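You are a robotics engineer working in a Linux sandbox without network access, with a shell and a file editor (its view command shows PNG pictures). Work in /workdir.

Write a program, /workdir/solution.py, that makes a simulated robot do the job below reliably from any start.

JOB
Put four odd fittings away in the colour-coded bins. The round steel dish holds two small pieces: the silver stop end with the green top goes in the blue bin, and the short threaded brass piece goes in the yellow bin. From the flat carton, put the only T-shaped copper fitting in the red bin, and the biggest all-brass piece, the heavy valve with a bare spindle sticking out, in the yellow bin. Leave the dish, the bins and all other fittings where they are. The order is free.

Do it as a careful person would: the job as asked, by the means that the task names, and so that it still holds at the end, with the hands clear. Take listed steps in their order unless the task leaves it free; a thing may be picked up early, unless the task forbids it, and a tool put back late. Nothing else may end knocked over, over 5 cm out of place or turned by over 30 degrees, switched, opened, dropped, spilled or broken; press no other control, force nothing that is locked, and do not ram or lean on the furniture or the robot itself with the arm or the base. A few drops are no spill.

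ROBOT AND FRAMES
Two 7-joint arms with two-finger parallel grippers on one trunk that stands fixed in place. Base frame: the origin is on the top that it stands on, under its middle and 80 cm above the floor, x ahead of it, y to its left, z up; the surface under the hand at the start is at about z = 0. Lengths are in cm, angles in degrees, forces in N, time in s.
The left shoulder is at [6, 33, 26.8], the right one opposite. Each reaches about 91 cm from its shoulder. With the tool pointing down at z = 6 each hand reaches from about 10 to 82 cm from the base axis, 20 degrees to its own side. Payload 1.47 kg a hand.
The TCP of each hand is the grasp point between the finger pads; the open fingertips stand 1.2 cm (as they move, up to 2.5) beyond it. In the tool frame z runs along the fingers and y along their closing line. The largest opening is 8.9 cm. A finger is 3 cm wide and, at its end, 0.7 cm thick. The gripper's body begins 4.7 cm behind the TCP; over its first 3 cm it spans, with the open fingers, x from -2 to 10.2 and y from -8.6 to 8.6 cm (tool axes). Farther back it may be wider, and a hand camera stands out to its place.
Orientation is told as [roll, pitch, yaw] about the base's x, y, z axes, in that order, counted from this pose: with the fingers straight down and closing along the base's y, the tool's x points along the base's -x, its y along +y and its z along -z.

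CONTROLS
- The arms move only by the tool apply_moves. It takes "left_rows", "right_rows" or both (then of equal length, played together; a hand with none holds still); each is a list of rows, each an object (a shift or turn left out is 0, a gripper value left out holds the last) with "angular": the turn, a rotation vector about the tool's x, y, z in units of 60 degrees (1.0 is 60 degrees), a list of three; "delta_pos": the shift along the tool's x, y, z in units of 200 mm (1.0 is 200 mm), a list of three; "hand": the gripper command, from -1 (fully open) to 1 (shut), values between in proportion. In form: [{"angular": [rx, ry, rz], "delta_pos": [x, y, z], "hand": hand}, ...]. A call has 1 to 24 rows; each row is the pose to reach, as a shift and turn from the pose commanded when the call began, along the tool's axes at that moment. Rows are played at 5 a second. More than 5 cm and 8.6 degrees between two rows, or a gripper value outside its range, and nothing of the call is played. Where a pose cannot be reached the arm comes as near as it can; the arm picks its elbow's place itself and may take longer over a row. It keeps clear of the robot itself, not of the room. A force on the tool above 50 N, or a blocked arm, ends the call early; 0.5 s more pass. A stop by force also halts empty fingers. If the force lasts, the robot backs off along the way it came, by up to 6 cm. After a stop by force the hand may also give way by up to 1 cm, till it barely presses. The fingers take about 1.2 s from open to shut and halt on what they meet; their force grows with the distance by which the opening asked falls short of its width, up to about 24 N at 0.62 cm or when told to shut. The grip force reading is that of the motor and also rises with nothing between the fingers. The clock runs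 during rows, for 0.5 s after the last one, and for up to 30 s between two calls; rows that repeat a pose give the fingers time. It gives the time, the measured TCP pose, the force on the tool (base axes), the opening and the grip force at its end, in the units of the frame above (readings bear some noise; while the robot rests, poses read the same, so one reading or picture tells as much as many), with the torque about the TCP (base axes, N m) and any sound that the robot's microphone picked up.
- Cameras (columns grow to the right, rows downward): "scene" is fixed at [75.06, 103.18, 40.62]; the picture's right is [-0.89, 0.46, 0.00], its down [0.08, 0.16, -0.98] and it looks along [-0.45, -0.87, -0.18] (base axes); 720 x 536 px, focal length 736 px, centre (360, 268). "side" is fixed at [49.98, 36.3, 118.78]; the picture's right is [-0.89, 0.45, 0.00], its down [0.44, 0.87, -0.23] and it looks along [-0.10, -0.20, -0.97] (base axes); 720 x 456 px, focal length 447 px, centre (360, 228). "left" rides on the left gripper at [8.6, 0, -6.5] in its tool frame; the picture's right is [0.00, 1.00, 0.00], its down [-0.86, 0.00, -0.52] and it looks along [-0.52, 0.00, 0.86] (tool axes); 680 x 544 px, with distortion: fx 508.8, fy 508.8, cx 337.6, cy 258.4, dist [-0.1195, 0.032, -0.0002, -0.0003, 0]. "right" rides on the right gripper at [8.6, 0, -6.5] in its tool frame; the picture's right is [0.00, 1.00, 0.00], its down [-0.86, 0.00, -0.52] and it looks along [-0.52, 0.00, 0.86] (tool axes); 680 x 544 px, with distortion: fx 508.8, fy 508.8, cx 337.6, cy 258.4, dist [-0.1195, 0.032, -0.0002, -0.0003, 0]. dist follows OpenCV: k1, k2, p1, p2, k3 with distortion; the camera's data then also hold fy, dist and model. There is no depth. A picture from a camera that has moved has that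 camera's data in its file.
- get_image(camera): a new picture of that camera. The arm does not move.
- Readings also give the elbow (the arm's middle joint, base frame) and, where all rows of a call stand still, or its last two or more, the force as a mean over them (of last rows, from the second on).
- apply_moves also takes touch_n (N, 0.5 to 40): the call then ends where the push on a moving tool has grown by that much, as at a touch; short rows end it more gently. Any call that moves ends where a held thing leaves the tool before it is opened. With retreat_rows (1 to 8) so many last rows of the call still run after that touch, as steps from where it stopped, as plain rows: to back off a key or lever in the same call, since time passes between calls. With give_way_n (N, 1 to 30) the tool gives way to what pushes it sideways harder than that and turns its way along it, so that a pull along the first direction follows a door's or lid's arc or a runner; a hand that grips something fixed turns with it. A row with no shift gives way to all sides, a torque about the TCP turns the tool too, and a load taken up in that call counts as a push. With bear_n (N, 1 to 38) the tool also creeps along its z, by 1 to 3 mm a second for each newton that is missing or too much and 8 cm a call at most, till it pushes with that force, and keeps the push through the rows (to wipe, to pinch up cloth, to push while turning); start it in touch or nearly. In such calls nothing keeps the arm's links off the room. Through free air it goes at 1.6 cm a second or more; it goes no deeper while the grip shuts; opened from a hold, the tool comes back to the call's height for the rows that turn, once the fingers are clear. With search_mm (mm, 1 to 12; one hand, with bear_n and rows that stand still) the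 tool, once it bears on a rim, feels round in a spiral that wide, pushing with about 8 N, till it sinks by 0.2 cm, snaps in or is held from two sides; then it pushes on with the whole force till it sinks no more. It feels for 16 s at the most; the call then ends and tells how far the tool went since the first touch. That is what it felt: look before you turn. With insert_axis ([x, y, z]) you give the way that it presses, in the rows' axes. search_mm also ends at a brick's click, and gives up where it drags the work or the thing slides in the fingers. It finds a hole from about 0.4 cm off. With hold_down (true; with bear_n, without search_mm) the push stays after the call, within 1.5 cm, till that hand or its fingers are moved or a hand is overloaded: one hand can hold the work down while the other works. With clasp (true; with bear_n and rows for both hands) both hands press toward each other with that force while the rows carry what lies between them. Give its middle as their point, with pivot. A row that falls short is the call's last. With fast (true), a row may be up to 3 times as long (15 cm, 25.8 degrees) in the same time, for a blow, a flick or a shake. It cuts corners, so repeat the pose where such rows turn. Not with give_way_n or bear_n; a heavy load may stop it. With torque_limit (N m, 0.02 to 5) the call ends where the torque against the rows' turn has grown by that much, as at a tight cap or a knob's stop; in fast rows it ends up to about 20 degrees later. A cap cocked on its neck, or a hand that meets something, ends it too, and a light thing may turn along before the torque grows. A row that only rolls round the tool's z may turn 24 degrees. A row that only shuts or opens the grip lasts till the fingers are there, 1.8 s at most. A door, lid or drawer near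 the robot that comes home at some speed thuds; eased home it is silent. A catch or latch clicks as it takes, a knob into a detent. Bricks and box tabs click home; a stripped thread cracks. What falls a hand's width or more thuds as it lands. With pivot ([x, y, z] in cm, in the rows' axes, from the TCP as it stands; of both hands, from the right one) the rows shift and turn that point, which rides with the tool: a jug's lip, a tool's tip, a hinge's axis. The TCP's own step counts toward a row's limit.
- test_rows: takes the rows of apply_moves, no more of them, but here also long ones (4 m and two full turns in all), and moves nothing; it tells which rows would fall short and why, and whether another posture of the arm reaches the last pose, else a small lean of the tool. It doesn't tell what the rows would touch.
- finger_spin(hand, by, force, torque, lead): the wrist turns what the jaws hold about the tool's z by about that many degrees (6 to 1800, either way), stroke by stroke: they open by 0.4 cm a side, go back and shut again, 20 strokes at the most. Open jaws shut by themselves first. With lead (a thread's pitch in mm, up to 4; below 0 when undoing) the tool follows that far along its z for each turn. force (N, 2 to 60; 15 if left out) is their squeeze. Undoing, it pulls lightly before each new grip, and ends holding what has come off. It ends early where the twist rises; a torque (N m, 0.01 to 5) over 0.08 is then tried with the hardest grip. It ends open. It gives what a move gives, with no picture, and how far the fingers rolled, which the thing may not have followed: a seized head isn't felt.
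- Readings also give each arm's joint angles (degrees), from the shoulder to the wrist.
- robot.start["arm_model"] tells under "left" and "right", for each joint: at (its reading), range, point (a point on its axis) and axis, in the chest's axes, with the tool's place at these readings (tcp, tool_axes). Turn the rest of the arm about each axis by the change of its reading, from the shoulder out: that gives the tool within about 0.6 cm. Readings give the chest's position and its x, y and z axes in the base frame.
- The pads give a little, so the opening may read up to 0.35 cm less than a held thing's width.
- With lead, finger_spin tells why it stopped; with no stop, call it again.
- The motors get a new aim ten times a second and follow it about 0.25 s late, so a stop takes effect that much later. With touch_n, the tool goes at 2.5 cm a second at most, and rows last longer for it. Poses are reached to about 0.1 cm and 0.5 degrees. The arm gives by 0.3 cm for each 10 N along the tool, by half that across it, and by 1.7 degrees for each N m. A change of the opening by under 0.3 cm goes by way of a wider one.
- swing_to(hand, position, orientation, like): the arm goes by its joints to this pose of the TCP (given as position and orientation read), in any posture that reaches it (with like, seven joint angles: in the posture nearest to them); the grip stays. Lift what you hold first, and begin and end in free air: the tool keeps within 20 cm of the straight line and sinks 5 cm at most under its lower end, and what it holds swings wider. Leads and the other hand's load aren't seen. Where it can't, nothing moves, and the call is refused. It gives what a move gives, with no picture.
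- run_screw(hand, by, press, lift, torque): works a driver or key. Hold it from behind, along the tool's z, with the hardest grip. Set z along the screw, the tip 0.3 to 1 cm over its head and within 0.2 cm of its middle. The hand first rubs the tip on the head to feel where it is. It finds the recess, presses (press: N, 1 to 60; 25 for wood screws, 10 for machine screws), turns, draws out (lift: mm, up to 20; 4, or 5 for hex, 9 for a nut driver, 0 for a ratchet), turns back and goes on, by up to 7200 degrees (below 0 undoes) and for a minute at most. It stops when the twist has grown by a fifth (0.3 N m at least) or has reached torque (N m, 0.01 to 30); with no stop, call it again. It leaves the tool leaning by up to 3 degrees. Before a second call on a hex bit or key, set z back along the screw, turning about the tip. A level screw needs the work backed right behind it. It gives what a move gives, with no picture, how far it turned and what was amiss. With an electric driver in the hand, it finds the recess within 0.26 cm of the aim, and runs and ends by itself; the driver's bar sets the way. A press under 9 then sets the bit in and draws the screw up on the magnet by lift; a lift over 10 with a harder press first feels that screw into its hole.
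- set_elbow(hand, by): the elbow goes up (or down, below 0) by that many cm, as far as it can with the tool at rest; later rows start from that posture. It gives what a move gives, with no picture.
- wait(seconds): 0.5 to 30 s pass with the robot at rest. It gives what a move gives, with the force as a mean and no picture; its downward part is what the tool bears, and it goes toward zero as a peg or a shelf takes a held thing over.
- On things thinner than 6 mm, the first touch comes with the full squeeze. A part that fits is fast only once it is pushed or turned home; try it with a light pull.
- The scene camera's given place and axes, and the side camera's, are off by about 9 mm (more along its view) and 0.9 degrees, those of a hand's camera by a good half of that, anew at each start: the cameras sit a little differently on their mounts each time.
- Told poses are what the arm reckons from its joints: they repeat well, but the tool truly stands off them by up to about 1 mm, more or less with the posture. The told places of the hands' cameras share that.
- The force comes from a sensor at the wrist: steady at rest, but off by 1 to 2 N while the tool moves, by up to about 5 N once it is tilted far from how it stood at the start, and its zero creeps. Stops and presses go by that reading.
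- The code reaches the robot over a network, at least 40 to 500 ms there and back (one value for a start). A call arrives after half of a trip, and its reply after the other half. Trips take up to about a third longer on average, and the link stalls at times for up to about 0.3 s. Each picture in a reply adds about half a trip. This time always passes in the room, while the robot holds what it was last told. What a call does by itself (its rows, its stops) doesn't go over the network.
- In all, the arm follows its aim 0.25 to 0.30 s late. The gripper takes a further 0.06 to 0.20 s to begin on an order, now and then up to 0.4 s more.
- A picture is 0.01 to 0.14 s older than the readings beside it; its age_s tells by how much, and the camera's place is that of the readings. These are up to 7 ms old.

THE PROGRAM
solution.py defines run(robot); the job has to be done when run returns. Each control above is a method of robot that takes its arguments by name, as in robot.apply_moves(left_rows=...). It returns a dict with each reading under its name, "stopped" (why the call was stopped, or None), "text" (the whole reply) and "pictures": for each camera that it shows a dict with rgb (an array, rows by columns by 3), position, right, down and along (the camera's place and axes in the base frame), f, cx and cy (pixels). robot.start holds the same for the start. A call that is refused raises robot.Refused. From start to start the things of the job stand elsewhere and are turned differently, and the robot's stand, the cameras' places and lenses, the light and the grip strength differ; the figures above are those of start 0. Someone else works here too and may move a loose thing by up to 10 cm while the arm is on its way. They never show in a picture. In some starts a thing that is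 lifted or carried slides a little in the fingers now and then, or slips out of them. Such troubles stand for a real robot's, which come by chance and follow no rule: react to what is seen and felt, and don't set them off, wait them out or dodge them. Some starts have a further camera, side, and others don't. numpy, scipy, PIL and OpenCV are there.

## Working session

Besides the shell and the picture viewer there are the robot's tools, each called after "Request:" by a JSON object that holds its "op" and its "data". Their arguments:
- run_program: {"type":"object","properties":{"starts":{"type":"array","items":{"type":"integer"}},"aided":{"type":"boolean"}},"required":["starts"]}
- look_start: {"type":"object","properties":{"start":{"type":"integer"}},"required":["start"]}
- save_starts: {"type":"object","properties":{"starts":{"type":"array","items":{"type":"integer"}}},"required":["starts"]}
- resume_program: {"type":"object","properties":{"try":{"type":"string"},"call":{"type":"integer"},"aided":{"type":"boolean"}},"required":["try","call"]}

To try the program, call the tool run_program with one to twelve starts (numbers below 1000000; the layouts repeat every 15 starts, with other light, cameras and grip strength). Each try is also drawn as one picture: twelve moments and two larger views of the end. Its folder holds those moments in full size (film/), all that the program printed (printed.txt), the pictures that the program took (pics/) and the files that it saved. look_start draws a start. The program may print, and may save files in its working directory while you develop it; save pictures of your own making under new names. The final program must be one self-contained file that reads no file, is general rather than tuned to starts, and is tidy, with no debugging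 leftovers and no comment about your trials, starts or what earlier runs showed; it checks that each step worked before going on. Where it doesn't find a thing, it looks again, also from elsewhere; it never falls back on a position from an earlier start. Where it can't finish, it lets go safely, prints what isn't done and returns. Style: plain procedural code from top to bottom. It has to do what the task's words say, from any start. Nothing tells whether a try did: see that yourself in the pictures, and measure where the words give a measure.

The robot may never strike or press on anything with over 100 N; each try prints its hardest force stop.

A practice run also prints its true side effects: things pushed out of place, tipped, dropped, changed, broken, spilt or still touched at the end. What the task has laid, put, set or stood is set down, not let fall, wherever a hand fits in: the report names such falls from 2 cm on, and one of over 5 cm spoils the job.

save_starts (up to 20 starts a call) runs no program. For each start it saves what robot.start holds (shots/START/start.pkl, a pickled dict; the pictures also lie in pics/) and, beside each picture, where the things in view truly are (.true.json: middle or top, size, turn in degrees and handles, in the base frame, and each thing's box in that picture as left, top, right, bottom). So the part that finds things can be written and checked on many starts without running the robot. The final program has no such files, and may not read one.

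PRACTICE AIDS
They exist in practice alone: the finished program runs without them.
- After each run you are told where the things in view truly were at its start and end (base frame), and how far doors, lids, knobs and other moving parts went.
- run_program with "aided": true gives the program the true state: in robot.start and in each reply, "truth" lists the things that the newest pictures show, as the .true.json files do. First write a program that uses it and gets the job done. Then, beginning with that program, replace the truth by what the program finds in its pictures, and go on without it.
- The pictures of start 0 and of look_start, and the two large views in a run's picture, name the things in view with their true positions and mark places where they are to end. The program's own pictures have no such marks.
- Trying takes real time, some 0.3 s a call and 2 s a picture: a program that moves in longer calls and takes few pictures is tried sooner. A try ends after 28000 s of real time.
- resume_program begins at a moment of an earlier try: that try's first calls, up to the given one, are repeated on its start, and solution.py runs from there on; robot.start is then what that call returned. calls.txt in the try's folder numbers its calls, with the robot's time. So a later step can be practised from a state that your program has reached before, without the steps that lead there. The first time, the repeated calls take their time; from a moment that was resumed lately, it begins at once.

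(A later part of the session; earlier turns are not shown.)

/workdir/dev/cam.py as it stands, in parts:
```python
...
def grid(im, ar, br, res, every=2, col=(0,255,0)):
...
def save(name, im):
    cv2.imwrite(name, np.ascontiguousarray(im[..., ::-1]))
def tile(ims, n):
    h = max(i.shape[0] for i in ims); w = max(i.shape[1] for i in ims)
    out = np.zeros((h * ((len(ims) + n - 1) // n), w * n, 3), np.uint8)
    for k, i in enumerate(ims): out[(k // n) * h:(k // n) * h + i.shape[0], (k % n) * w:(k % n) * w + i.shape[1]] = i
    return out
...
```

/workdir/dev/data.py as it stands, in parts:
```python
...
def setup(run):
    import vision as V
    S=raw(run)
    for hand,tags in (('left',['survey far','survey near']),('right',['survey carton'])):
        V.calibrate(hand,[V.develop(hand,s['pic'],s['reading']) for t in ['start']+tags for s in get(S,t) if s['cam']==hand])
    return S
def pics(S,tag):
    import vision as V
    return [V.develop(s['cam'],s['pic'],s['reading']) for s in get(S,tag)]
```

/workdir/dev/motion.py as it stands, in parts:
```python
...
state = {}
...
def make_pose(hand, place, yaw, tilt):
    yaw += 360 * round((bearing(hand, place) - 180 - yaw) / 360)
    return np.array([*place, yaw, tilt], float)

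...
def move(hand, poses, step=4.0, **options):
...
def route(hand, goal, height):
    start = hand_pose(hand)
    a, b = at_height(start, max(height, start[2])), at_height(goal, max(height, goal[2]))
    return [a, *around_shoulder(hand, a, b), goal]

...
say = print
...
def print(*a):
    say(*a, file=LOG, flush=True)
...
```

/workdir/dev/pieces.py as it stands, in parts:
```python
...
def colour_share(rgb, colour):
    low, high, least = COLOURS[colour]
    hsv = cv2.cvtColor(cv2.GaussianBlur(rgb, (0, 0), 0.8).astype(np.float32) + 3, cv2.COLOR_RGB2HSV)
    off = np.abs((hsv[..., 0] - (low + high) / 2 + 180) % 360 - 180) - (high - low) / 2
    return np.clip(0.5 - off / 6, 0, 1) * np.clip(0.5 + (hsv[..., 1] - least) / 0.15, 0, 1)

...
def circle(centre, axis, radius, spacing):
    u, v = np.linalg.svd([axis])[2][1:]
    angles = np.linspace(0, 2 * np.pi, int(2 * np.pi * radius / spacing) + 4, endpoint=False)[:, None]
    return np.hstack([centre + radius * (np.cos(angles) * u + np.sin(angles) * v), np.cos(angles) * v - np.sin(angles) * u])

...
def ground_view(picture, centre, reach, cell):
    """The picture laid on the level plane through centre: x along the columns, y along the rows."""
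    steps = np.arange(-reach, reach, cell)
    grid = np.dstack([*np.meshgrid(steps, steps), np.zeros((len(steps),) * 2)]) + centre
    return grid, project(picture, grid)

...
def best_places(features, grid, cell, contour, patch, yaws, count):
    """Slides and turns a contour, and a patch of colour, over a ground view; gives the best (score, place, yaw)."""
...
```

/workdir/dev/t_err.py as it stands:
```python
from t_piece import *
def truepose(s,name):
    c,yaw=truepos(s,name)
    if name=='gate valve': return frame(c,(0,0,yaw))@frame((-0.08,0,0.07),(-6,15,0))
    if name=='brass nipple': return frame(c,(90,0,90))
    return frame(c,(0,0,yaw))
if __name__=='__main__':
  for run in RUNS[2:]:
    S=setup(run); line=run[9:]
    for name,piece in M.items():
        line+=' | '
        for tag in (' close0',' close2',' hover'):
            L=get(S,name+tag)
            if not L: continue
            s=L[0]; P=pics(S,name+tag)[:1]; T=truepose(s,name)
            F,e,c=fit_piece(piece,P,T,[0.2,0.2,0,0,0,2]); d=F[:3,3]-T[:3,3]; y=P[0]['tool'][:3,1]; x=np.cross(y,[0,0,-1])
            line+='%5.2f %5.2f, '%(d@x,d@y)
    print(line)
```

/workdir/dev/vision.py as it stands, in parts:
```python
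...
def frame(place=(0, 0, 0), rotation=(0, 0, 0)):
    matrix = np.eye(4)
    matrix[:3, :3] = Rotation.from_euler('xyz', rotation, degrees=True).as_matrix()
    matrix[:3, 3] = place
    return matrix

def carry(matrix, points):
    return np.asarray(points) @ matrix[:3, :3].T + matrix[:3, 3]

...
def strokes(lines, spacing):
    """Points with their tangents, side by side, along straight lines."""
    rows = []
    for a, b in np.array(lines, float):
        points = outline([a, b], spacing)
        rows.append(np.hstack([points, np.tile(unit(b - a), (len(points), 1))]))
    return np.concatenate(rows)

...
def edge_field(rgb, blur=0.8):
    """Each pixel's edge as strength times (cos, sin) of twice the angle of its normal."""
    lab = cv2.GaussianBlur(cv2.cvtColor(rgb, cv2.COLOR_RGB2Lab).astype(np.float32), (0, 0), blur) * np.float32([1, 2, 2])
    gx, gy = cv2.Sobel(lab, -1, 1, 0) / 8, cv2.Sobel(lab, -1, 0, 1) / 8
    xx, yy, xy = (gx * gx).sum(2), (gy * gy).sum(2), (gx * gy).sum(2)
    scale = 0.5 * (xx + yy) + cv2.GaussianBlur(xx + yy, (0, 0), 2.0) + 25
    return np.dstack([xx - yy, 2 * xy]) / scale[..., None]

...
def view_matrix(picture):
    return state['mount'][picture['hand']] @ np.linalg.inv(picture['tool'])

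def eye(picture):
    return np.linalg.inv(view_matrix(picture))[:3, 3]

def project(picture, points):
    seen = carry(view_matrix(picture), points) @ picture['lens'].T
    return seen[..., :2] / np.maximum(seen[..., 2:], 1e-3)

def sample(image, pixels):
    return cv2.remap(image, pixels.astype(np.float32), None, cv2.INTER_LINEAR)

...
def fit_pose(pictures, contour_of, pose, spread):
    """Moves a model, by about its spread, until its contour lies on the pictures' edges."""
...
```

```bash
cd /workdir/dev; python - <<'E'
from t_err import *
from cam import grid
S=setup('008_start20')
def rect(p,T,ar,br,res,e=1):
    A,B=np.meshgrid(np.arange(*ar,res),np.arange(*br,res))
    X=carry(T,np.dstack([A,B,0*A]))
    im=cv2.remap(p['rgb'],project(p,X).astype(np.float32),None,cv2.INTER_CUBIC)
    return grid((255*(im/255.)**0.8).astype(np.uint8),ar,br,res,e)
ims=[]
for col,tag,z in (('red','survey near0',12.5),('red','survey near0',0.4),('blue','press stop end after0',12.5),('blue','survey far0',6.9)):
    s=get(S,tag)[0]; c,yaw,_=s['truth'][col]; T=frame((c[0],c[1],z),(0,0,yaw+90)); p=pics(S,tag)[0]; print(np.round(carry(np.linalg.inv(T),eye(p)),1))
    ims.append(rect(p,T,(-14,14),(-9,9),1/33,2))
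save('v.png',tile(ims,2))
E
```

```text
[-4.7 11.7 35.7]
[-4.7 11.7 47.8]
[-0.1 -6.4 20.9]
[ 9.1 -9.6 41.3]
```

View /workdir/dev/v.png

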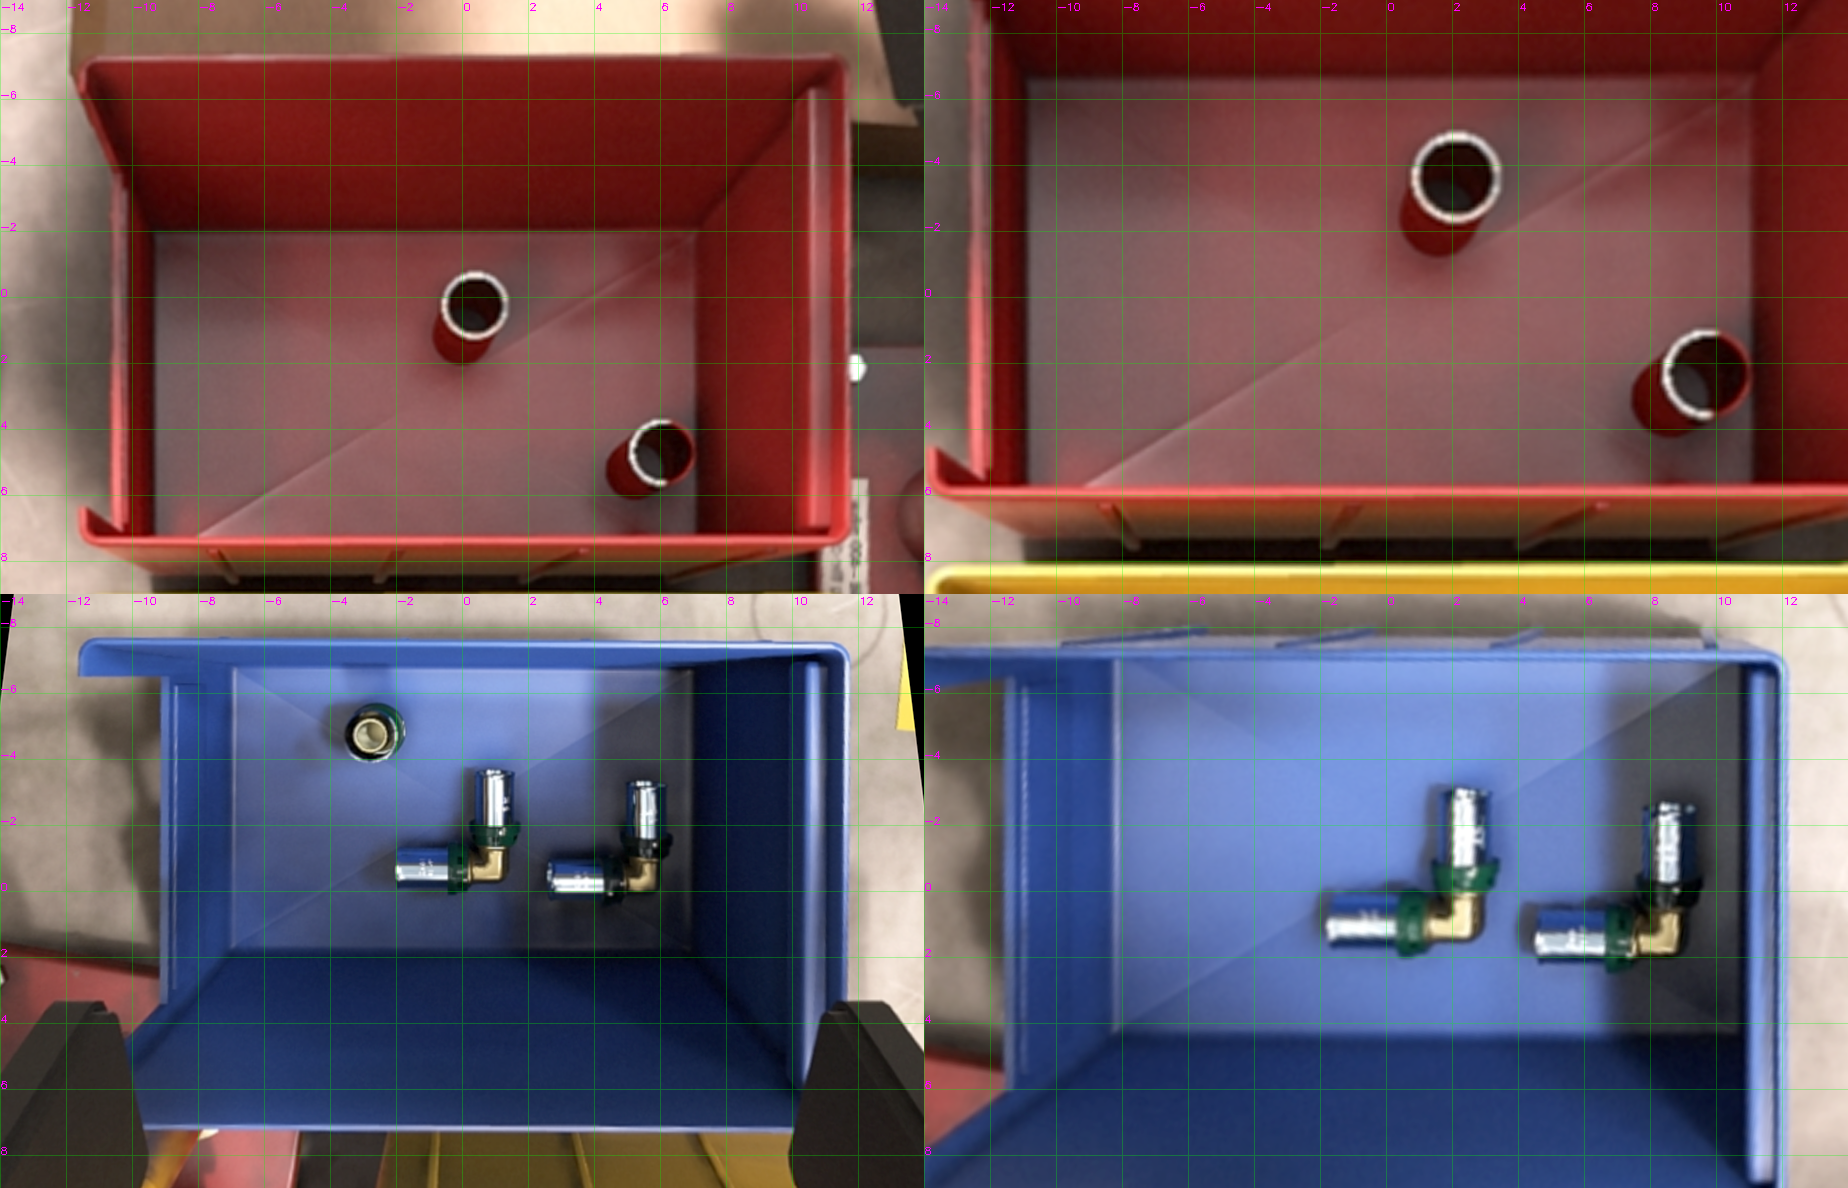

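```bash
cd /workdir/dev; cat > places.py <<'E'
from pieces import *

BIN_RIM, BIN_LIP, BIN_FLOOR = 12.5, 6.9, 0.4
BIN_TOP_EDGES = [((-11.2, 7.35, BIN_RIM), (11.2, 7.35, BIN_RIM)), ((-11.2, -7.35, BIN_RIM), (11.2, -7.35, BIN_RIM)),
                 ((11.72, -6.9, BIN_RIM), (11.72, 6.9, BIN_RIM))]
BIN_MOUTH_EDGES = [((-11.7, 6.4, BIN_RIM), (-11.6, 6.3, BIN_LIP)), ((-11.7, -6.4, BIN_RIM), (-11.6, -6.3, BIN_LIP)),
                   ((-11.65, -6.2, BIN_LIP), (-11.65, 6.2, BIN_LIP))]
BIN_FLOOR_CORNERS = [(-11, -6.7, BIN_FLOOR), (11, -6.7, BIN_FLOOR), (11, 6.7, BIN_FLOOR), (-11, 6.7, BIN_FLOOR)]
DISH_RADIUS, DISH_RIM, DISH_FLOOR_RADIUS, DISH_FLOOR = 7.5, 4.2, 6.2, 1.4

def bin_contour(viewer):
    floor = strokes(list(zip(BIN_FLOOR_CORNERS, np.roll(BIN_FLOOR_CORNERS, 1, 0))), 0.4)
    rise = (viewer - floor[:, :3]) / (viewer[2] - BIN_FLOOR)
    at_lip, at_rim = floor[:, :3] + rise * (BIN_LIP - BIN_FLOOR), floor[:, :3] + rise * (BIN_RIM - BIN_FLOOR)
    seen = (np.abs(at_rim[:, 1]) < 7) & (at_rim[:, 0] < 10.7) & (at_lip[:, 0] > -11)
    return np.concatenate([strokes(BIN_TOP_EDGES + BIN_MOUTH_EDGES, 0.4), floor[seen]])

def dish_contour(viewer):
    return np.concatenate([circle((0, 0, DISH_RIM), (0, 0, 1), DISH_RADIUS, 0.3), circle((0, 0, DISH_FLOOR), (0, 0, 1), DISH_FLOOR_RADIUS, 0.3)])

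def view_centre(picture, height):
    ray = view_matrix(picture)[2, :3]
    return eye(picture) + ray * (height - eye(picture)[2]) / ray[2]

def ground_features(picture, height, reach, cell, colour, weight):
    grid, pixels = ground_view(picture, view_centre(picture, height), reach, cell)
    share = sample(colour_share(picture['rgb'], colour), pixels) if colour else np.zeros(grid.shape[:2])
    return grid, np.dstack([edge_field(sample(picture['rgb'], pixels)), weight * share]).astype(np.float32)

def search_bin(colour, pictures):
    patch = np.mgrid[-10:11.6:0.3, -7.2:7.3:0.3, 0:1].reshape(3, -1).T
    grid, features = ground_features(pictures[0], BIN_RIM, 30, 0.3, colour, 1.0)
    fits = []
    for score, place, yaw in best_places(features, grid, 0.3, strokes(BIN_TOP_EDGES, 0.1), patch, range(0, 360, 3), 1):
        for flip in (0, 180):
            pose, edges = fit_pose(pictures, bin_contour, frame((*place[:2], 0), (0, 0, yaw + flip)), [0.8, 0.4, 0, 0, 0, 1.5])
            share = sample(colour_share(pictures[0]['rgb'], colour), project(pictures[0], carry(pose, patch + (0, 0, BIN_RIM)))[None]).mean()
            fits.append((edges, share, pose))
    return sorted(fits, key=lambda f: -f[0])

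def search_dish(pictures):
    grid, features = ground_features(pictures[0], DISH_RIM, 40, 0.2, None, 0)
    rim = circle((0, 0, 0), (0, 0, 1), DISH_RADIUS, 0.1)
    fits = [fit_pose(pictures, dish_contour, frame((*place[:2], 0)), [0.3, 0.3, 0.2, 0, 0, 0])
            for _, place, _ in best_places(features, grid, 0.2, rim, rim[:, :3], [0], 3)]
    return sorted(fits, key=lambda f: -f[1])

def plane_to_pixels(picture, height):
    camera = picture['lens'] @ view_matrix(picture)[:3]
    return np.column_stack([camera[:, 0], camera[:, 1], camera[:, 2] * height + camera[:, 3]])

def relief(pictures, heights):
    """Points in space along the edges in the first picture: at the height where the other pictures agree with it."""
    details = []
    for picture in pictures:
        lab = cv2.cvtColor(picture['rgb'], cv2.COLOR_RGB2Lab).astype(np.float32)
        detail = cv2.GaussianBlur(lab, (0, 0), 0.8) - cv2.GaussianBlur(lab, (0, 0), 3)
        energy = np.sqrt(cv2.GaussianBlur((detail ** 2).sum(2), (0, 0), 3))
        details.append(detail / (energy[..., None] + 3))
    rows, columns = np.nonzero((np.linalg.norm(pictures[0]['edges'], axis=2) > 0.35)[::2, ::2])
    rows, columns = rows * 2, columns * 2
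    costs = []
    for height in heights:
        cost = 0
        for picture, detail in zip(pictures[1:], details[1:]):
            warp = plane_to_pixels(picture, height) @ np.linalg.inv(plane_to_pixels(pictures[0], height))
            moved = cv2.warpPerspective(detail, warp, detail.shape[1::-1], flags=cv2.INTER_LINEAR | cv2.WARP_INVERSE_MAP)
            cost = cost + (moved - details[0]) ** 2
        costs.append(cv2.blur(cv2.transform(cost, np.ones((1, 3))), (9, 9))[rows, columns])
    costs = np.array(costs)
    best = costs.argmin(0)
    rival = np.where(np.abs(np.arange(len(heights))[:, None] - best) > 4, costs, np.inf).min(0)
    energy = cv2.blur((details[0] ** 2).sum(2), (9, 9))[rows, columns]
    sure = (costs.min(0) < 0.6 * rival) & (costs.min(0) < 0.6 * energy) & (best < len(heights) - 1)
    rays = np.column_stack([columns, rows, np.ones(len(rows))])[sure] @ np.linalg.inv(pictures[0]['lens']).T @ view_matrix(pictures[0])[:3, :3]
    origin = eye(pictures[0])
    return origin + rays * ((heights[best[sure]] - origin[2]) / rays[:, 2])[:, None]
E
cat > t_places.py <<'E'
from t_err import *
from places import *
def hview(pts,x,y,zr,res=0.1):
    W,H=int((x[1]-x[0])/res),int((y[1]-y[0])/res); im=np.zeros((H,W,3),np.uint8)+60
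    pts=pts[np.argsort(pts[:,2])]
    col=cv2.applyColorMap(np.clip((pts[:,2]-zr[0])/(zr[1]-zr[0])*255,0,255).astype(np.uint8)[:,None],cv2.COLORMAP_TURBO)[:,0,::-1]
    for p,c in zip(pts,col): cv2.circle(im,(int((p[0]-x[0])/res),int((y[1]-p[1])/res)),1,c.tolist(),-1)
    return im
if __name__=='__main__':
  for run in RUNS[2:]:
    S=setup(run); line=run[9:]; t=time.time()
    for col,tag in (('red','survey near'),('yellow','survey near'),('blue','survey far'),('red','survey far'),('blue','survey carton')):
        P=pics(S,tag); c,yaw,_=get(S,'survey near')[0]['truth'][col]; F=search_bin(col,P); T=np.linalg.inv(frame(c,(0,0,yaw+90)))@F[0][2]
        line+=' | %.2f %.2f c%.2f (%.1f %.1f %.0f)'%(F[0][0],F[1][0],F[0][1],T[0,3],T[1,3],np.degrees(np.arctan2(T[1,0],T[0,0])))
    F=search_dish(pics(S,'survey near')); line+=' | '+' '.join('%.2f'%f[1] for f in F)+str(np.round(F[0][0][:3,3],1))
    print(line,round(time.time()-t))
  S=setup(RUNS[4]); t=time.time()
  pts=np.concatenate([relief(pics(S,tag),np.arange(-1,33,0.5)) for tag in ('survey near','survey far','survey carton')]); print(time.time()-t,len(pts))
  ims=[hview(pts,(-5,75),(-35,75),(0,30),0.125)]
  ims+=[tile([hview(relief(pics(S,'gate valve close'),np.arange(3,12,0.2)),(33,61),(-17,5),(4,10),0.05),hview(relief(pics(S,'copper tee after'),np.arange(-0.6,14,0.25)),(16,44),(7,29),(0,13),0.05)],1)]
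  ims+=[tile([hview(relief(pics(S,'copper tee close'),np.arange(3,12,0.2)),(40,68),(-25,-3),(4,10),0.05),hview(relief(pics(S,'brass nipple close'),np.arange(-0.6,8,0.2)),(-9,19),(3,25),(0,6),0.05)],1)]
  save('v.png',np.hstack(ims))
E
python t_places.py
```

```text
15 | 0.55 0.42 c0.91 (-0.0 0.2 -0) | 0.31 0.22 c0.61 (-0.0 -1.6 -0) | 0.56 0.45 c0.90 (-0.0 0.2 0) | 0.56 0.45 c0.00 (4.3 36.8 6) | 0.05 0.04 c0.07 (-16.1 -78.1 138) | 0.47 0.11 0.08[ 9.6 14.3  0.2] 12
17 | 0.51 0.38 c0.92 (0.0 -0.1 -0) | 0.31 0.20 c0.69 (0.0 -1.7 -0) | 0.43 0.36 c0.89 (0.0 0.1 -0) | 0.43 0.36 c0.00 (13.4 35.0 -6) | 0.05 0.04 c0.07 (-10.3 -79.4 149) | 0.47 0.11 0.07[ 9.7 14.2  0.3] 12
19 | 0.51 0.40 c0.87 (-0.1 0.0 -0) | 0.51 0.38 c0.80 (-0.1 0.1 0) | 0.52 0.43 c0.86 (0.1 0.1 -1) | 0.52 0.43 c0.00 (10.5 37.5 173) | 0.06 0.05 c0.08 (1.5 81.6 -32) | 0.18 0.10 0.04[ 6.4 17.8 -0.4] 13
20 | 0.50 0.37 c0.94 (0.1 0.0 -0) | 0.31 0.20 c0.69 (0.1 -1.7 -0) | 0.48 0.42 c0.83 (0.0 -0.3 -0) | 0.48 0.42 c0.01 (10.5 36.1 171) | 0.06 0.05 c0.05 (3.9 81.6 -28) | 0.54 0.11 0.08[ 9.8 14.2  0.3] 13
21 | 0.48 0.34 c0.94 (0.1 0.2 0) | 0.50 0.20 c0.70 (0.1 0.2 0) | 0.51 0.40 c0.87 (-0.2 -0.3 -0) | 0.51 0.40 c0.00 (3.8 36.2 -178) | 0.05 0.04 c0.06 (11.4 78.6 -39) | 0.45 0.12 0.07[ 9.9 14.3  0.3] 13
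22 | 0.49 0.36 c0.97 (0.1 -0.1 -0) | 0.32 0.21 c0.75 (0.1 -1.7 0) | 0.48 0.40 c0.93 (0.1 0.1 0) | 0.48 0.40 c0.00 (9.3 36.8 -5) | 0.05 0.05 c0.06 (-7.4 -80.6 149) | 0.46 0.11 0.10[ 9.9 14.1  0.3] 13
24 | 0.52 0.41 c0.96 (0.0 0.1 -0) | 0.50 0.38 c0.56 (0.1 0.1 0) | 0.57 0.50 c0.86 (-0.1 -0.2 0) | 0.57 0.50 c0.00 (7.4 38.5 169) | 0.07 0.07 c0.07 (-7.9 74.8 69) | 0.19 0.07 0.06[ 6.6 17.9 -0.4] 13
25 | 0.45 0.30 c0.90 (0.1 -0.1 -0) | 0.34 0.27 c0.73 (0.0 -0.0 -180) | 0.53 0.40 c0.92 (-0.2 0.1 -0) | 0.53 0.40 c0.00 (3.6 39.1 -177) | 0.05 0.05 c0.06 (11.9 82.3 -38) | 0.47 0.10 0.06[ 9.8 14.1  0.4] 12
26 | 0.49 0.36 c0.96 (0.1 -0.1 -0) | 0.30 0.20 c0.77 (0.1 -1.8 0) | 0.51 0.42 c0.94 (0.1 0.0 -1) | 0.51 0.42 c0.00 (8.7 36.6 -14) | 0.12 0.11 c0.12 (11.6 -78.5 -166) | 0.52 0.09 0.08[ 9.7 14.1  0.2] 12
27 | 0.51 0.39 c0.93 (0.1 0.1 -0) | 0.32 0.23 c0.79 (0.1 -1.6 -0) | 0.43 0.35 c0.74 (0.1 0.1 -0) | 0.07 0.05 c0.22 (21.2 27.1 90) | 0.09 0.07 c0.11 (14.8 -82.4 -39) | 0.19 0.06 0.06[ 6.7 17.9 -0.5] 12
29 | 0.49 0.36 c0.98 (0.0 0.1 -0) | 0.52 0.37 c0.74 (-0.0 0.2 0) | 0.48 0.40 c0.89 (0.0 -0.3 -0) | 0.48 0.40 c0.00 (6.6 34.0 -176) | 0.12 0.10 c0.11 (10.0 75.7 -3) | 0.49 0.11 0.07[ 9.7 14.2  0.2] 12
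4.6638267040252686 24779
```

View /workdir/dev/v.png

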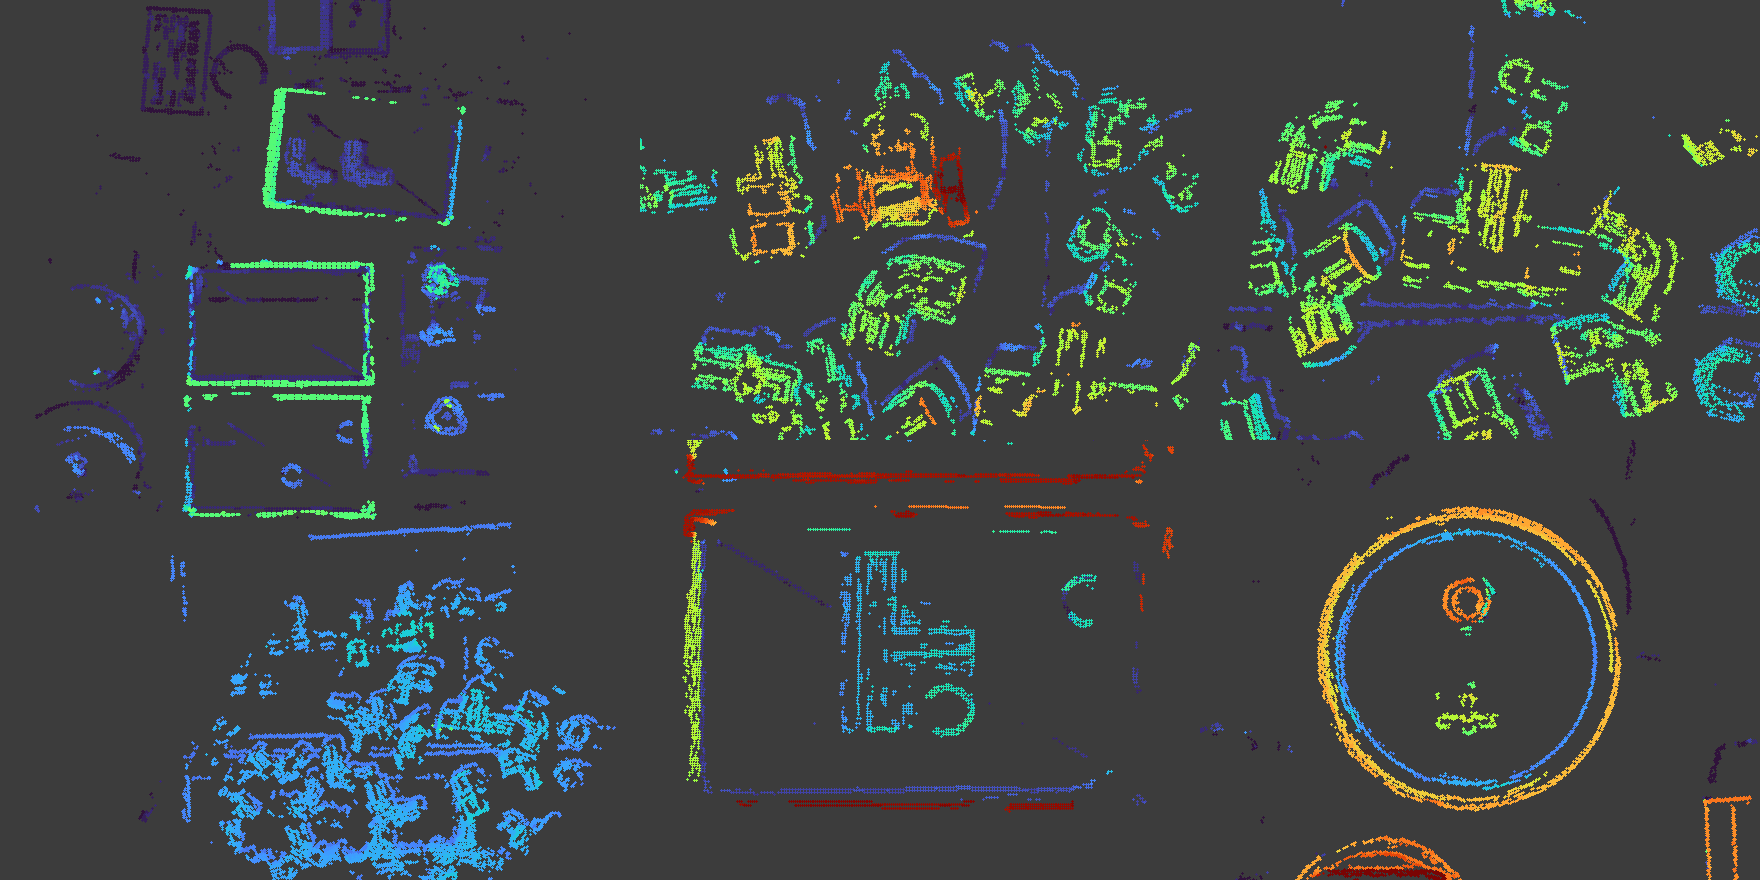

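```bash
cd /workdir; f(){ grep -E "^  t=|=====|unreach" $1 | grep -v "n=2 " | sed -E 's/ w=.* J=/ J=/; s/^  t=[0-9.]+ //; s/\{[^}]*\}//' | awk '{print}' | cut -c1-150; }; f runs/008_start18/log.txt | head -24; echo; f runs/008_start20/log.txt | grep -v "n=[34] " | cut -c1-130; grep -h "unreachable" runs/008*/log.txt | cut -c1-260 | sort | uniq -c | sort -rn | head -5
```

```text
right n=7  pos=[42.44, -13.56, 39.11] ori=[0.1, 19.8, -30.0] J=[26, -1, -8, 91, 15, 103, -129] 
right n=4  pos=[39.9, -9.13, 39.14] ori=[-0.1, 20.3, -30.0] J=[29, -2, -4, 93, 17, 101, -123] 
right n=4  pos=[37.45, -13.55, 39.13] ori=[0.2, 19.8, -30.0] J=[28, -11, -6, 101, 15, 101, -127] 
left n=15  pos=[38.01, 58.9, 40.04] ori=[-0.1, 20.2, -90.3] J=[-91, -34, 44, 114, 10, 76, 39] 
left n=4  pos=[40.46, 63.34, 40.13] ori=[0.2, 19.8, -89.9] J=[-97, -23, 51, 107, 5, 73, 43] 
left n=4  pos=[35.46, 63.23, 40.02] ori=[0.2, 19.9, -89.9] J=[-94, -31, 41, 115, 9, 73, 35] 
left n=12  pos=[30.18, 23.87, 40.01] ori=[-0.2, 20.2, -90.0] J=[-66, -74, 40, 116, 27, 114, 58] 
left n=4  pos=[32.46, 28.35, 40.07] ori=[-0.3, 20.0, -90.0] J=[-69, -70, 40, 118, 25, 108, 54] 
left n=4  pos=[27.49, 28.3, 39.98] ori=[0.3, 19.8, -89.9] J=[-66, -77, 34, 123, 23, 112, 50] 
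===== brass nipple
left n=16  pos=[10.54, 11.52, 35.29] ori=[-0.1, 19.9, -155.7] J=[-104, -106, -16, 116, 14, 165, -62]  left hand out of reach, approached as far as the
left n=7  pos=[10.55, 11.52, 35.19] ori=[-0.1, 19.9, -155.6] J=[-104, -106, -16, 116, 14, 165, -62]  left hand out of reach, approached as far as the 
left n=7  pos=[10.55, 11.53, 35.2] ori=[-0.1, 19.9, -155.6] J=[-104, -106, -16, 116, 14, 165, -62]  left hand out of reach, approached as far as the a
   unreachable [   9.    11.5    4.6 -180.    20. ] left hand would fall short: row 2, 3, 4, 5 (row 2: the arm would meet the robot's body; short by 1
   unreachable [  9.5  11.    4.5 -90.   20. ] left hand would fall short: row 2, 3, 4, 5, 6 (row 2: the arm would meet the robot's body; short by 5.1
   unreachable [   9.5   12.     4.5 -270.    20. ] left hand would fall short: row 2, 3, 4, 5, 6, 7 (row 2: the arm would meet the robot's body; shor
   unreachable [  10.    11.5    4.6 -360.    20. ] left hand would fall short: row 2, 3, 4, 5, 6, 7, 8, 9 (row 2: the arm would meet the robot's body
   unreachable [   9.2   11.5    4.4 -180.    10. ] left hand would fall short: row 2, 3, 4, 5 (row 2: the arm would meet the robot's body; short by 1
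   unreachable [  9.5  11.2   4.4 -90.   10. ] left hand would fall short: row 2, 3, 4, 5, 6 (row 2: the arm would meet the robot's body; short by 5.1
   unreachable [   9.5   11.8    4.4 -270.    10. ] left hand would fall short: row 2, 3, 4, 5, 6, 7 (row 2: the arm would meet the robot's body; shor
   unreachable [   9.8   11.5    4.4 -360.    10. ] left hand would fall short: row 2, 3, 4, 5, 6, 7, 8, 9 (row 2: the arm would meet the robot's body
   unreachable [   9.5   11.5    4.2 -180.     0. ] left hand would fall short: row 2, 3, 4, 5 (row 2: the arm would meet the robot's body; short by 1
   unreachable [  9.5  11.5   4.2 -90.    0. ] left hand would fall short: row 2, 3, 4, 5, 6 (row 2: the arm would meet the robot's body; short by 4.7
   unreachable [   9.5   11.5    4.2 -270.     0. ] left hand would fall short: row 2, 3, 4, 5, 6, 7 (row 2: the arm would meet the robot's body; shor

right n=8  pos=[42.42, -13.5, 39.14] ori=[0.0, 20.2, -30.1] J=[19, -1, 0, 91, 15, 103, -130] 
left n=21  pos=[35.8, 45.48, 39.25] ori=[0.2, 9.9, 134.9] J=[33, -46, -37, 119, -19, 92, -44] 
left n=21  pos=[37.92, 58.88, 40.17] ori=[0.2, 20.0, -89.8] J=[-9, -22, -16, 113, -24, 80, 69] 
left n=12  pos=[30.15, 23.89, 40.15] ori=[0.1, 20.0, -89.8] J=[-2, -37, 24, 118, -5, 102, 107] 
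===== brass nipple
left n=16  pos=[8.6, 11.28, 17.97] ori=[-0.1, 20.1, -160.1] J=[45, -66, 50, 160, 25, 77, 85] 
left n=7  pos=[8.92, 11.55, 10.64] ori=[0.1, 20.0, 179.9] J=[70, -51, 39, 175, 12, 52, 89] 
left n=9  pos=[8.97, 11.53, 4.51] ori=[0.0, 20.1, -180.0] J=[116, -27, -24, 175, -49, 42, 135] 
left n=6  pos=[8.93, 11.36, 9.53] ori=[0.1, 20.0, 180.0] J=[118, -41, -22, 173, -41, 58, 128] 
left n=6  pos=[8.98, 11.52, 20.0] ori=[0.0, 20.0, 180.0] J=[122, -55, -16, 162, -32, 82, 121] 
left n=16  pos=[31.92, 38.36, 20.08] ori=[0.2, 20.2, -89.7] J=[66, -64, -46, 153, -54, 98, 137] 
left n=8  pos=[32.02, 38.29, 4.61] ori=[0.3, 20.2, -90.2] J=[72, -54, -77, 164, -79, 76, 148] 
left n=9  pos=[32.07, 38.2, 3.51] ori=[-0.3, 20.0, -90.3] J=[74, -53, -81, 163, -81, 75, 149] stopped in row 6 (left hand): the fo
left n=12  pos=[31.94, 38.21, 22.06] ori=[-0.3, 19.9, -90.4] J=[66, -63, -43, 150, -51, 100, 135] 
===== press stop end
left n=19  pos=[8.86, 16.18, 18.64] ori=[0.1, 20.0, -134.7] J=[97, -50, 1, 162, -12, 84, 145] 
left n=5  pos=[9.09, 16.43, 11.51] ori=[0.3, 20.0, -134.7] J=[96, -44, -1, 171, -14, 69, 148] 
left n=9  pos=[9.11, 16.49, 5.53] ori=[-0.2, 20.2, -134.8] J=[93, -30, 1, 176, -16, 52, 151] 
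left n=6  pos=[9.11, 16.45, 10.53] ori=[-0.1, 20.0, -134.8] J=[96, -42, 0, 172, -14, 66, 148] 
left n=6  pos=[9.14, 16.44, 19.99] ori=[-0.1, 20.0, -134.8] J=[96, -51, 0, 160, -12, 87, 144] 
left n=23  pos=[50.2, 56.45, 19.82] ori=[0.3, 19.8, -99.4] J=[77, -38, -85, 121, -62, 70, 98] 
left n=7  pos=[49.97, 56.61, 5.47] ori=[0.1, 19.8, -98.8] J=[91, -45, -108, 125, -79, 59, 111] 
left n=9  pos=[49.99, 56.67, 4.59] ori=[-0.4, 19.5, -99.0] J=[92, -46, -110, 125, -80, 59, 112] stopped in row 6 (left hand): the 
left n=11  pos=[49.97, 56.53, 22.05] ori=[0.2, 19.7, -98.8] J=[74, -36, -82, 119, -58, 71, 96] 
===== gate valve
left n=16  pos=[48.02, 25.74, 34.98] ori=[-0.1, 20.0, 175.8] J=[85, -50, -49, 124, -49, 78, 43] 
left n=16  pos=[51.23, -3.67, 22.43] ori=[0.2, 20.2, 96.2] J=[148, -57, -89, 104, -52, 64, -16] 
left n=5  pos=[51.09, -4.27, 14.24] ori=[0.1, 19.8, 96.0] J=[150, -61, -98, 108, -59, 56, -13] 
left n=9  pos=[51.23, -4.28, 8.32] ori=[0.1, 19.9, 96.0] J=[153, -64, -104, 109, -64, 50, -12] 
left n=6  pos=[51.09, -4.2, 13.01] ori=[0.0, 20.1, 96.0] J=[151, -61, -99, 109, -60, 54, -13] 
left n=5  pos=[51.15, -4.28, 20.11] ori=[0.0, 20.2, 96.0] J=[149, -57, -92, 105, -53, 61, -15] 
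left n=15  pos=[36.16, 31.52, 20.0] ori=[-0.1, 19.6, 89.6] J=[72, -83, -62, 147, -48, 86, -48] 
left n=7  pos=[36.02, 31.49, 5.26] ori=[0.2, 19.8, 90.1] J=[68, -85, -90, 155, -73, 72, -50] 
left n=9  pos=[35.98, 31.49, 4.05] ori=[0.2, 19.7, 90.2] J=[68, -85, -93, 155, -75, 71, -50] stopped in row 8 (left hand): the for
left n=11  pos=[35.94, 31.47, 22.02] ori=[0.0, 20.2, 90.1] J=[72, -82, -59, 145, -45, 87, -48] 
left n=21  pos=[32.96, 48.05, 34.9] ori=[0.2, -0.1, -149.9] J=[35, -49, -39, 125, -28, 96, 34] 
===== copper tee
right n=12  pos=[58.34, -16.02, 35.35] ori=[0.0, 19.8, -11.7] J=[13, 51, 2, 18, 9, 129, -149]  right hand out of reach, approached
right n=6  pos=[58.02, -14.19, 21.87] ori=[0.1, 20.0, -10.1] J=[12, 33, 5, 71, 6, 93, -153] 
right n=5  pos=[56.2, -15.6, 13.66] ori=[-0.1, 20.4, -5.7] J=[13, 32, 4, 86, 6, 81, -160] 
right n=8  pos=[56.17, -15.68, 7.83] ori=[0.1, 19.9, -6.2] J=[13, 36, 4, 90, 6, 72, -160] 
right n=6  pos=[56.18, -15.59, 12.72] ori=[0.2, 19.9, -5.7] J=[12, 32, 5, 88, 5, 78, -159] 
right n=5  pos=[56.19, -15.6, 20.01] ori=[-0.4, 19.8, -6.3] J=[12, 29, 6, 81, 5, 89, -158] 
right n=17  pos=[33.0, 22.18, 20.13] ori=[-0.2, 20.3, -90.1] J=[52, 18, 11, 106, 10, 40, -35] 
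right n=8  pos=[33.0, 22.17, 4.73] ori=[0.0, 20.0, -90.0] J=[51, 33, 12, 111, 10, 19, -38] 
right n=9  pos=[32.99, 22.31, 3.73] ori=[0.1, 20.0, -90.0] J=[52, 34, 12, 111, 9, 18, -38] stopped in row 7 (right hand): the forc
right n=12  pos=[33.05, 22.24, 22.04] ori=[0.1, 20.0, -90.0] J=[50, 17, 13, 104, 8, 43, -34] 
      1    unreachable [ 33.   22.2   3.7 -90.   20. ] right hand would fall short: row 3, 4, 5, 6 (row 3: the arm would meet the other arm; short by 13.4 cm and 25.0 degrees; no clear posture reaches the last pose from here; it does with the tool turned 
      1    unreachable [ 30.   21.2   4.1 -90.   23. ] right hand would fall short: row 3, 4, 5, 6 (row 3: the arm would meet the other arm; short by 14.0 cm and 26.0 degrees; no clear posture reaches the last pose from here; it does with the tool turned 
      1    unreachable [  9.5  16.8   5.6 -90.    0. ] left hand would fall short: row 2, 3, 4, 5 (row 2: the arm would meet the robot's body; short by 8.2 cm and 40.0 degrees; no clear posture reaches the last pose from here; it does with the tool turned
      1    unreachable [  9.5  16.5   5.6 -90.   10. ] left hand would fall short: row 2, 3, 4, 5 (row 2: the arm would meet the robot's body; short by 8.5 cm and 40.0 degrees; another posture of the arm reaches the last pose)
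      1    unreachable [  9.5  16.3   5.5 -90.   20. ] left hand would fall short: row 2, 3, 4, 5 (row 2: the arm would meet the robot's body; short by 8.5 cm and 40.0 degrees; another posture of the arm reaches the last pose)
```

```bash
cd /workdir; cat dev/motion.py > solution.py; cat >> solution.py <<'E'

def show(tag, hand='left'):
    r = state['reading']
    say(tag, r['t'], np.round(r[hand+'_position']).astype(int).tolist(), np.round(r[hand+'_joint angles']).astype(int).tolist(), np.round(r[hand+'_elbow']).astype(int).tolist(), (r['stopped'] or '')[:70])
def elbow(by=20):
    try:
        state['reading'] = state['robot'].set_elbow(hand='left', by=by); show('  elbow')
    except state['robot'].Refused as e: say('refused', e)
def go(p, yaw, tilt, h):
    move('left', route('left', make_pose('left', p, yaw, tilt), h)); show('go')
def run(robot):
    state['robot'] = robot; state['reading'] = robot.start; show('start')
    move('right', route('right', make_pose('right', [36,-33,38], -90, 0), 38))
    elbow(); say(state['reading']['text'][:300])
    go([38,55,40], -90, 22, 36); elbow()
    go([44,24,40], -90, 22, 36); elbow()
    go([24,13,40], -65, 22, 36); elbow()
    go([9,12,20], -160, 20, 22); elbow()
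    go([50,56,22], -99, 20, 22); elbow()
    go([51,-4,22], 96, 20, 36); elbow()
    go([36,31,22], 90, 20, 22); elbow()
    go([36,31,38], 90, 20, 22)
    state['reading'] = robot.swing_to(hand='left', position=[36,31,38], orientation=[0,20,-90], like=[0,-30,0,130,0,70,90]); show('swing'); say(state['reading']['text'][:300])
    state['reading'] = robot.swing_to(hand='left', position=[12,5,36], orientation=[0,20,-160], like=[78,-30,0,130,0,70,98]); show('swing')
E
```

```text
(no output)
```

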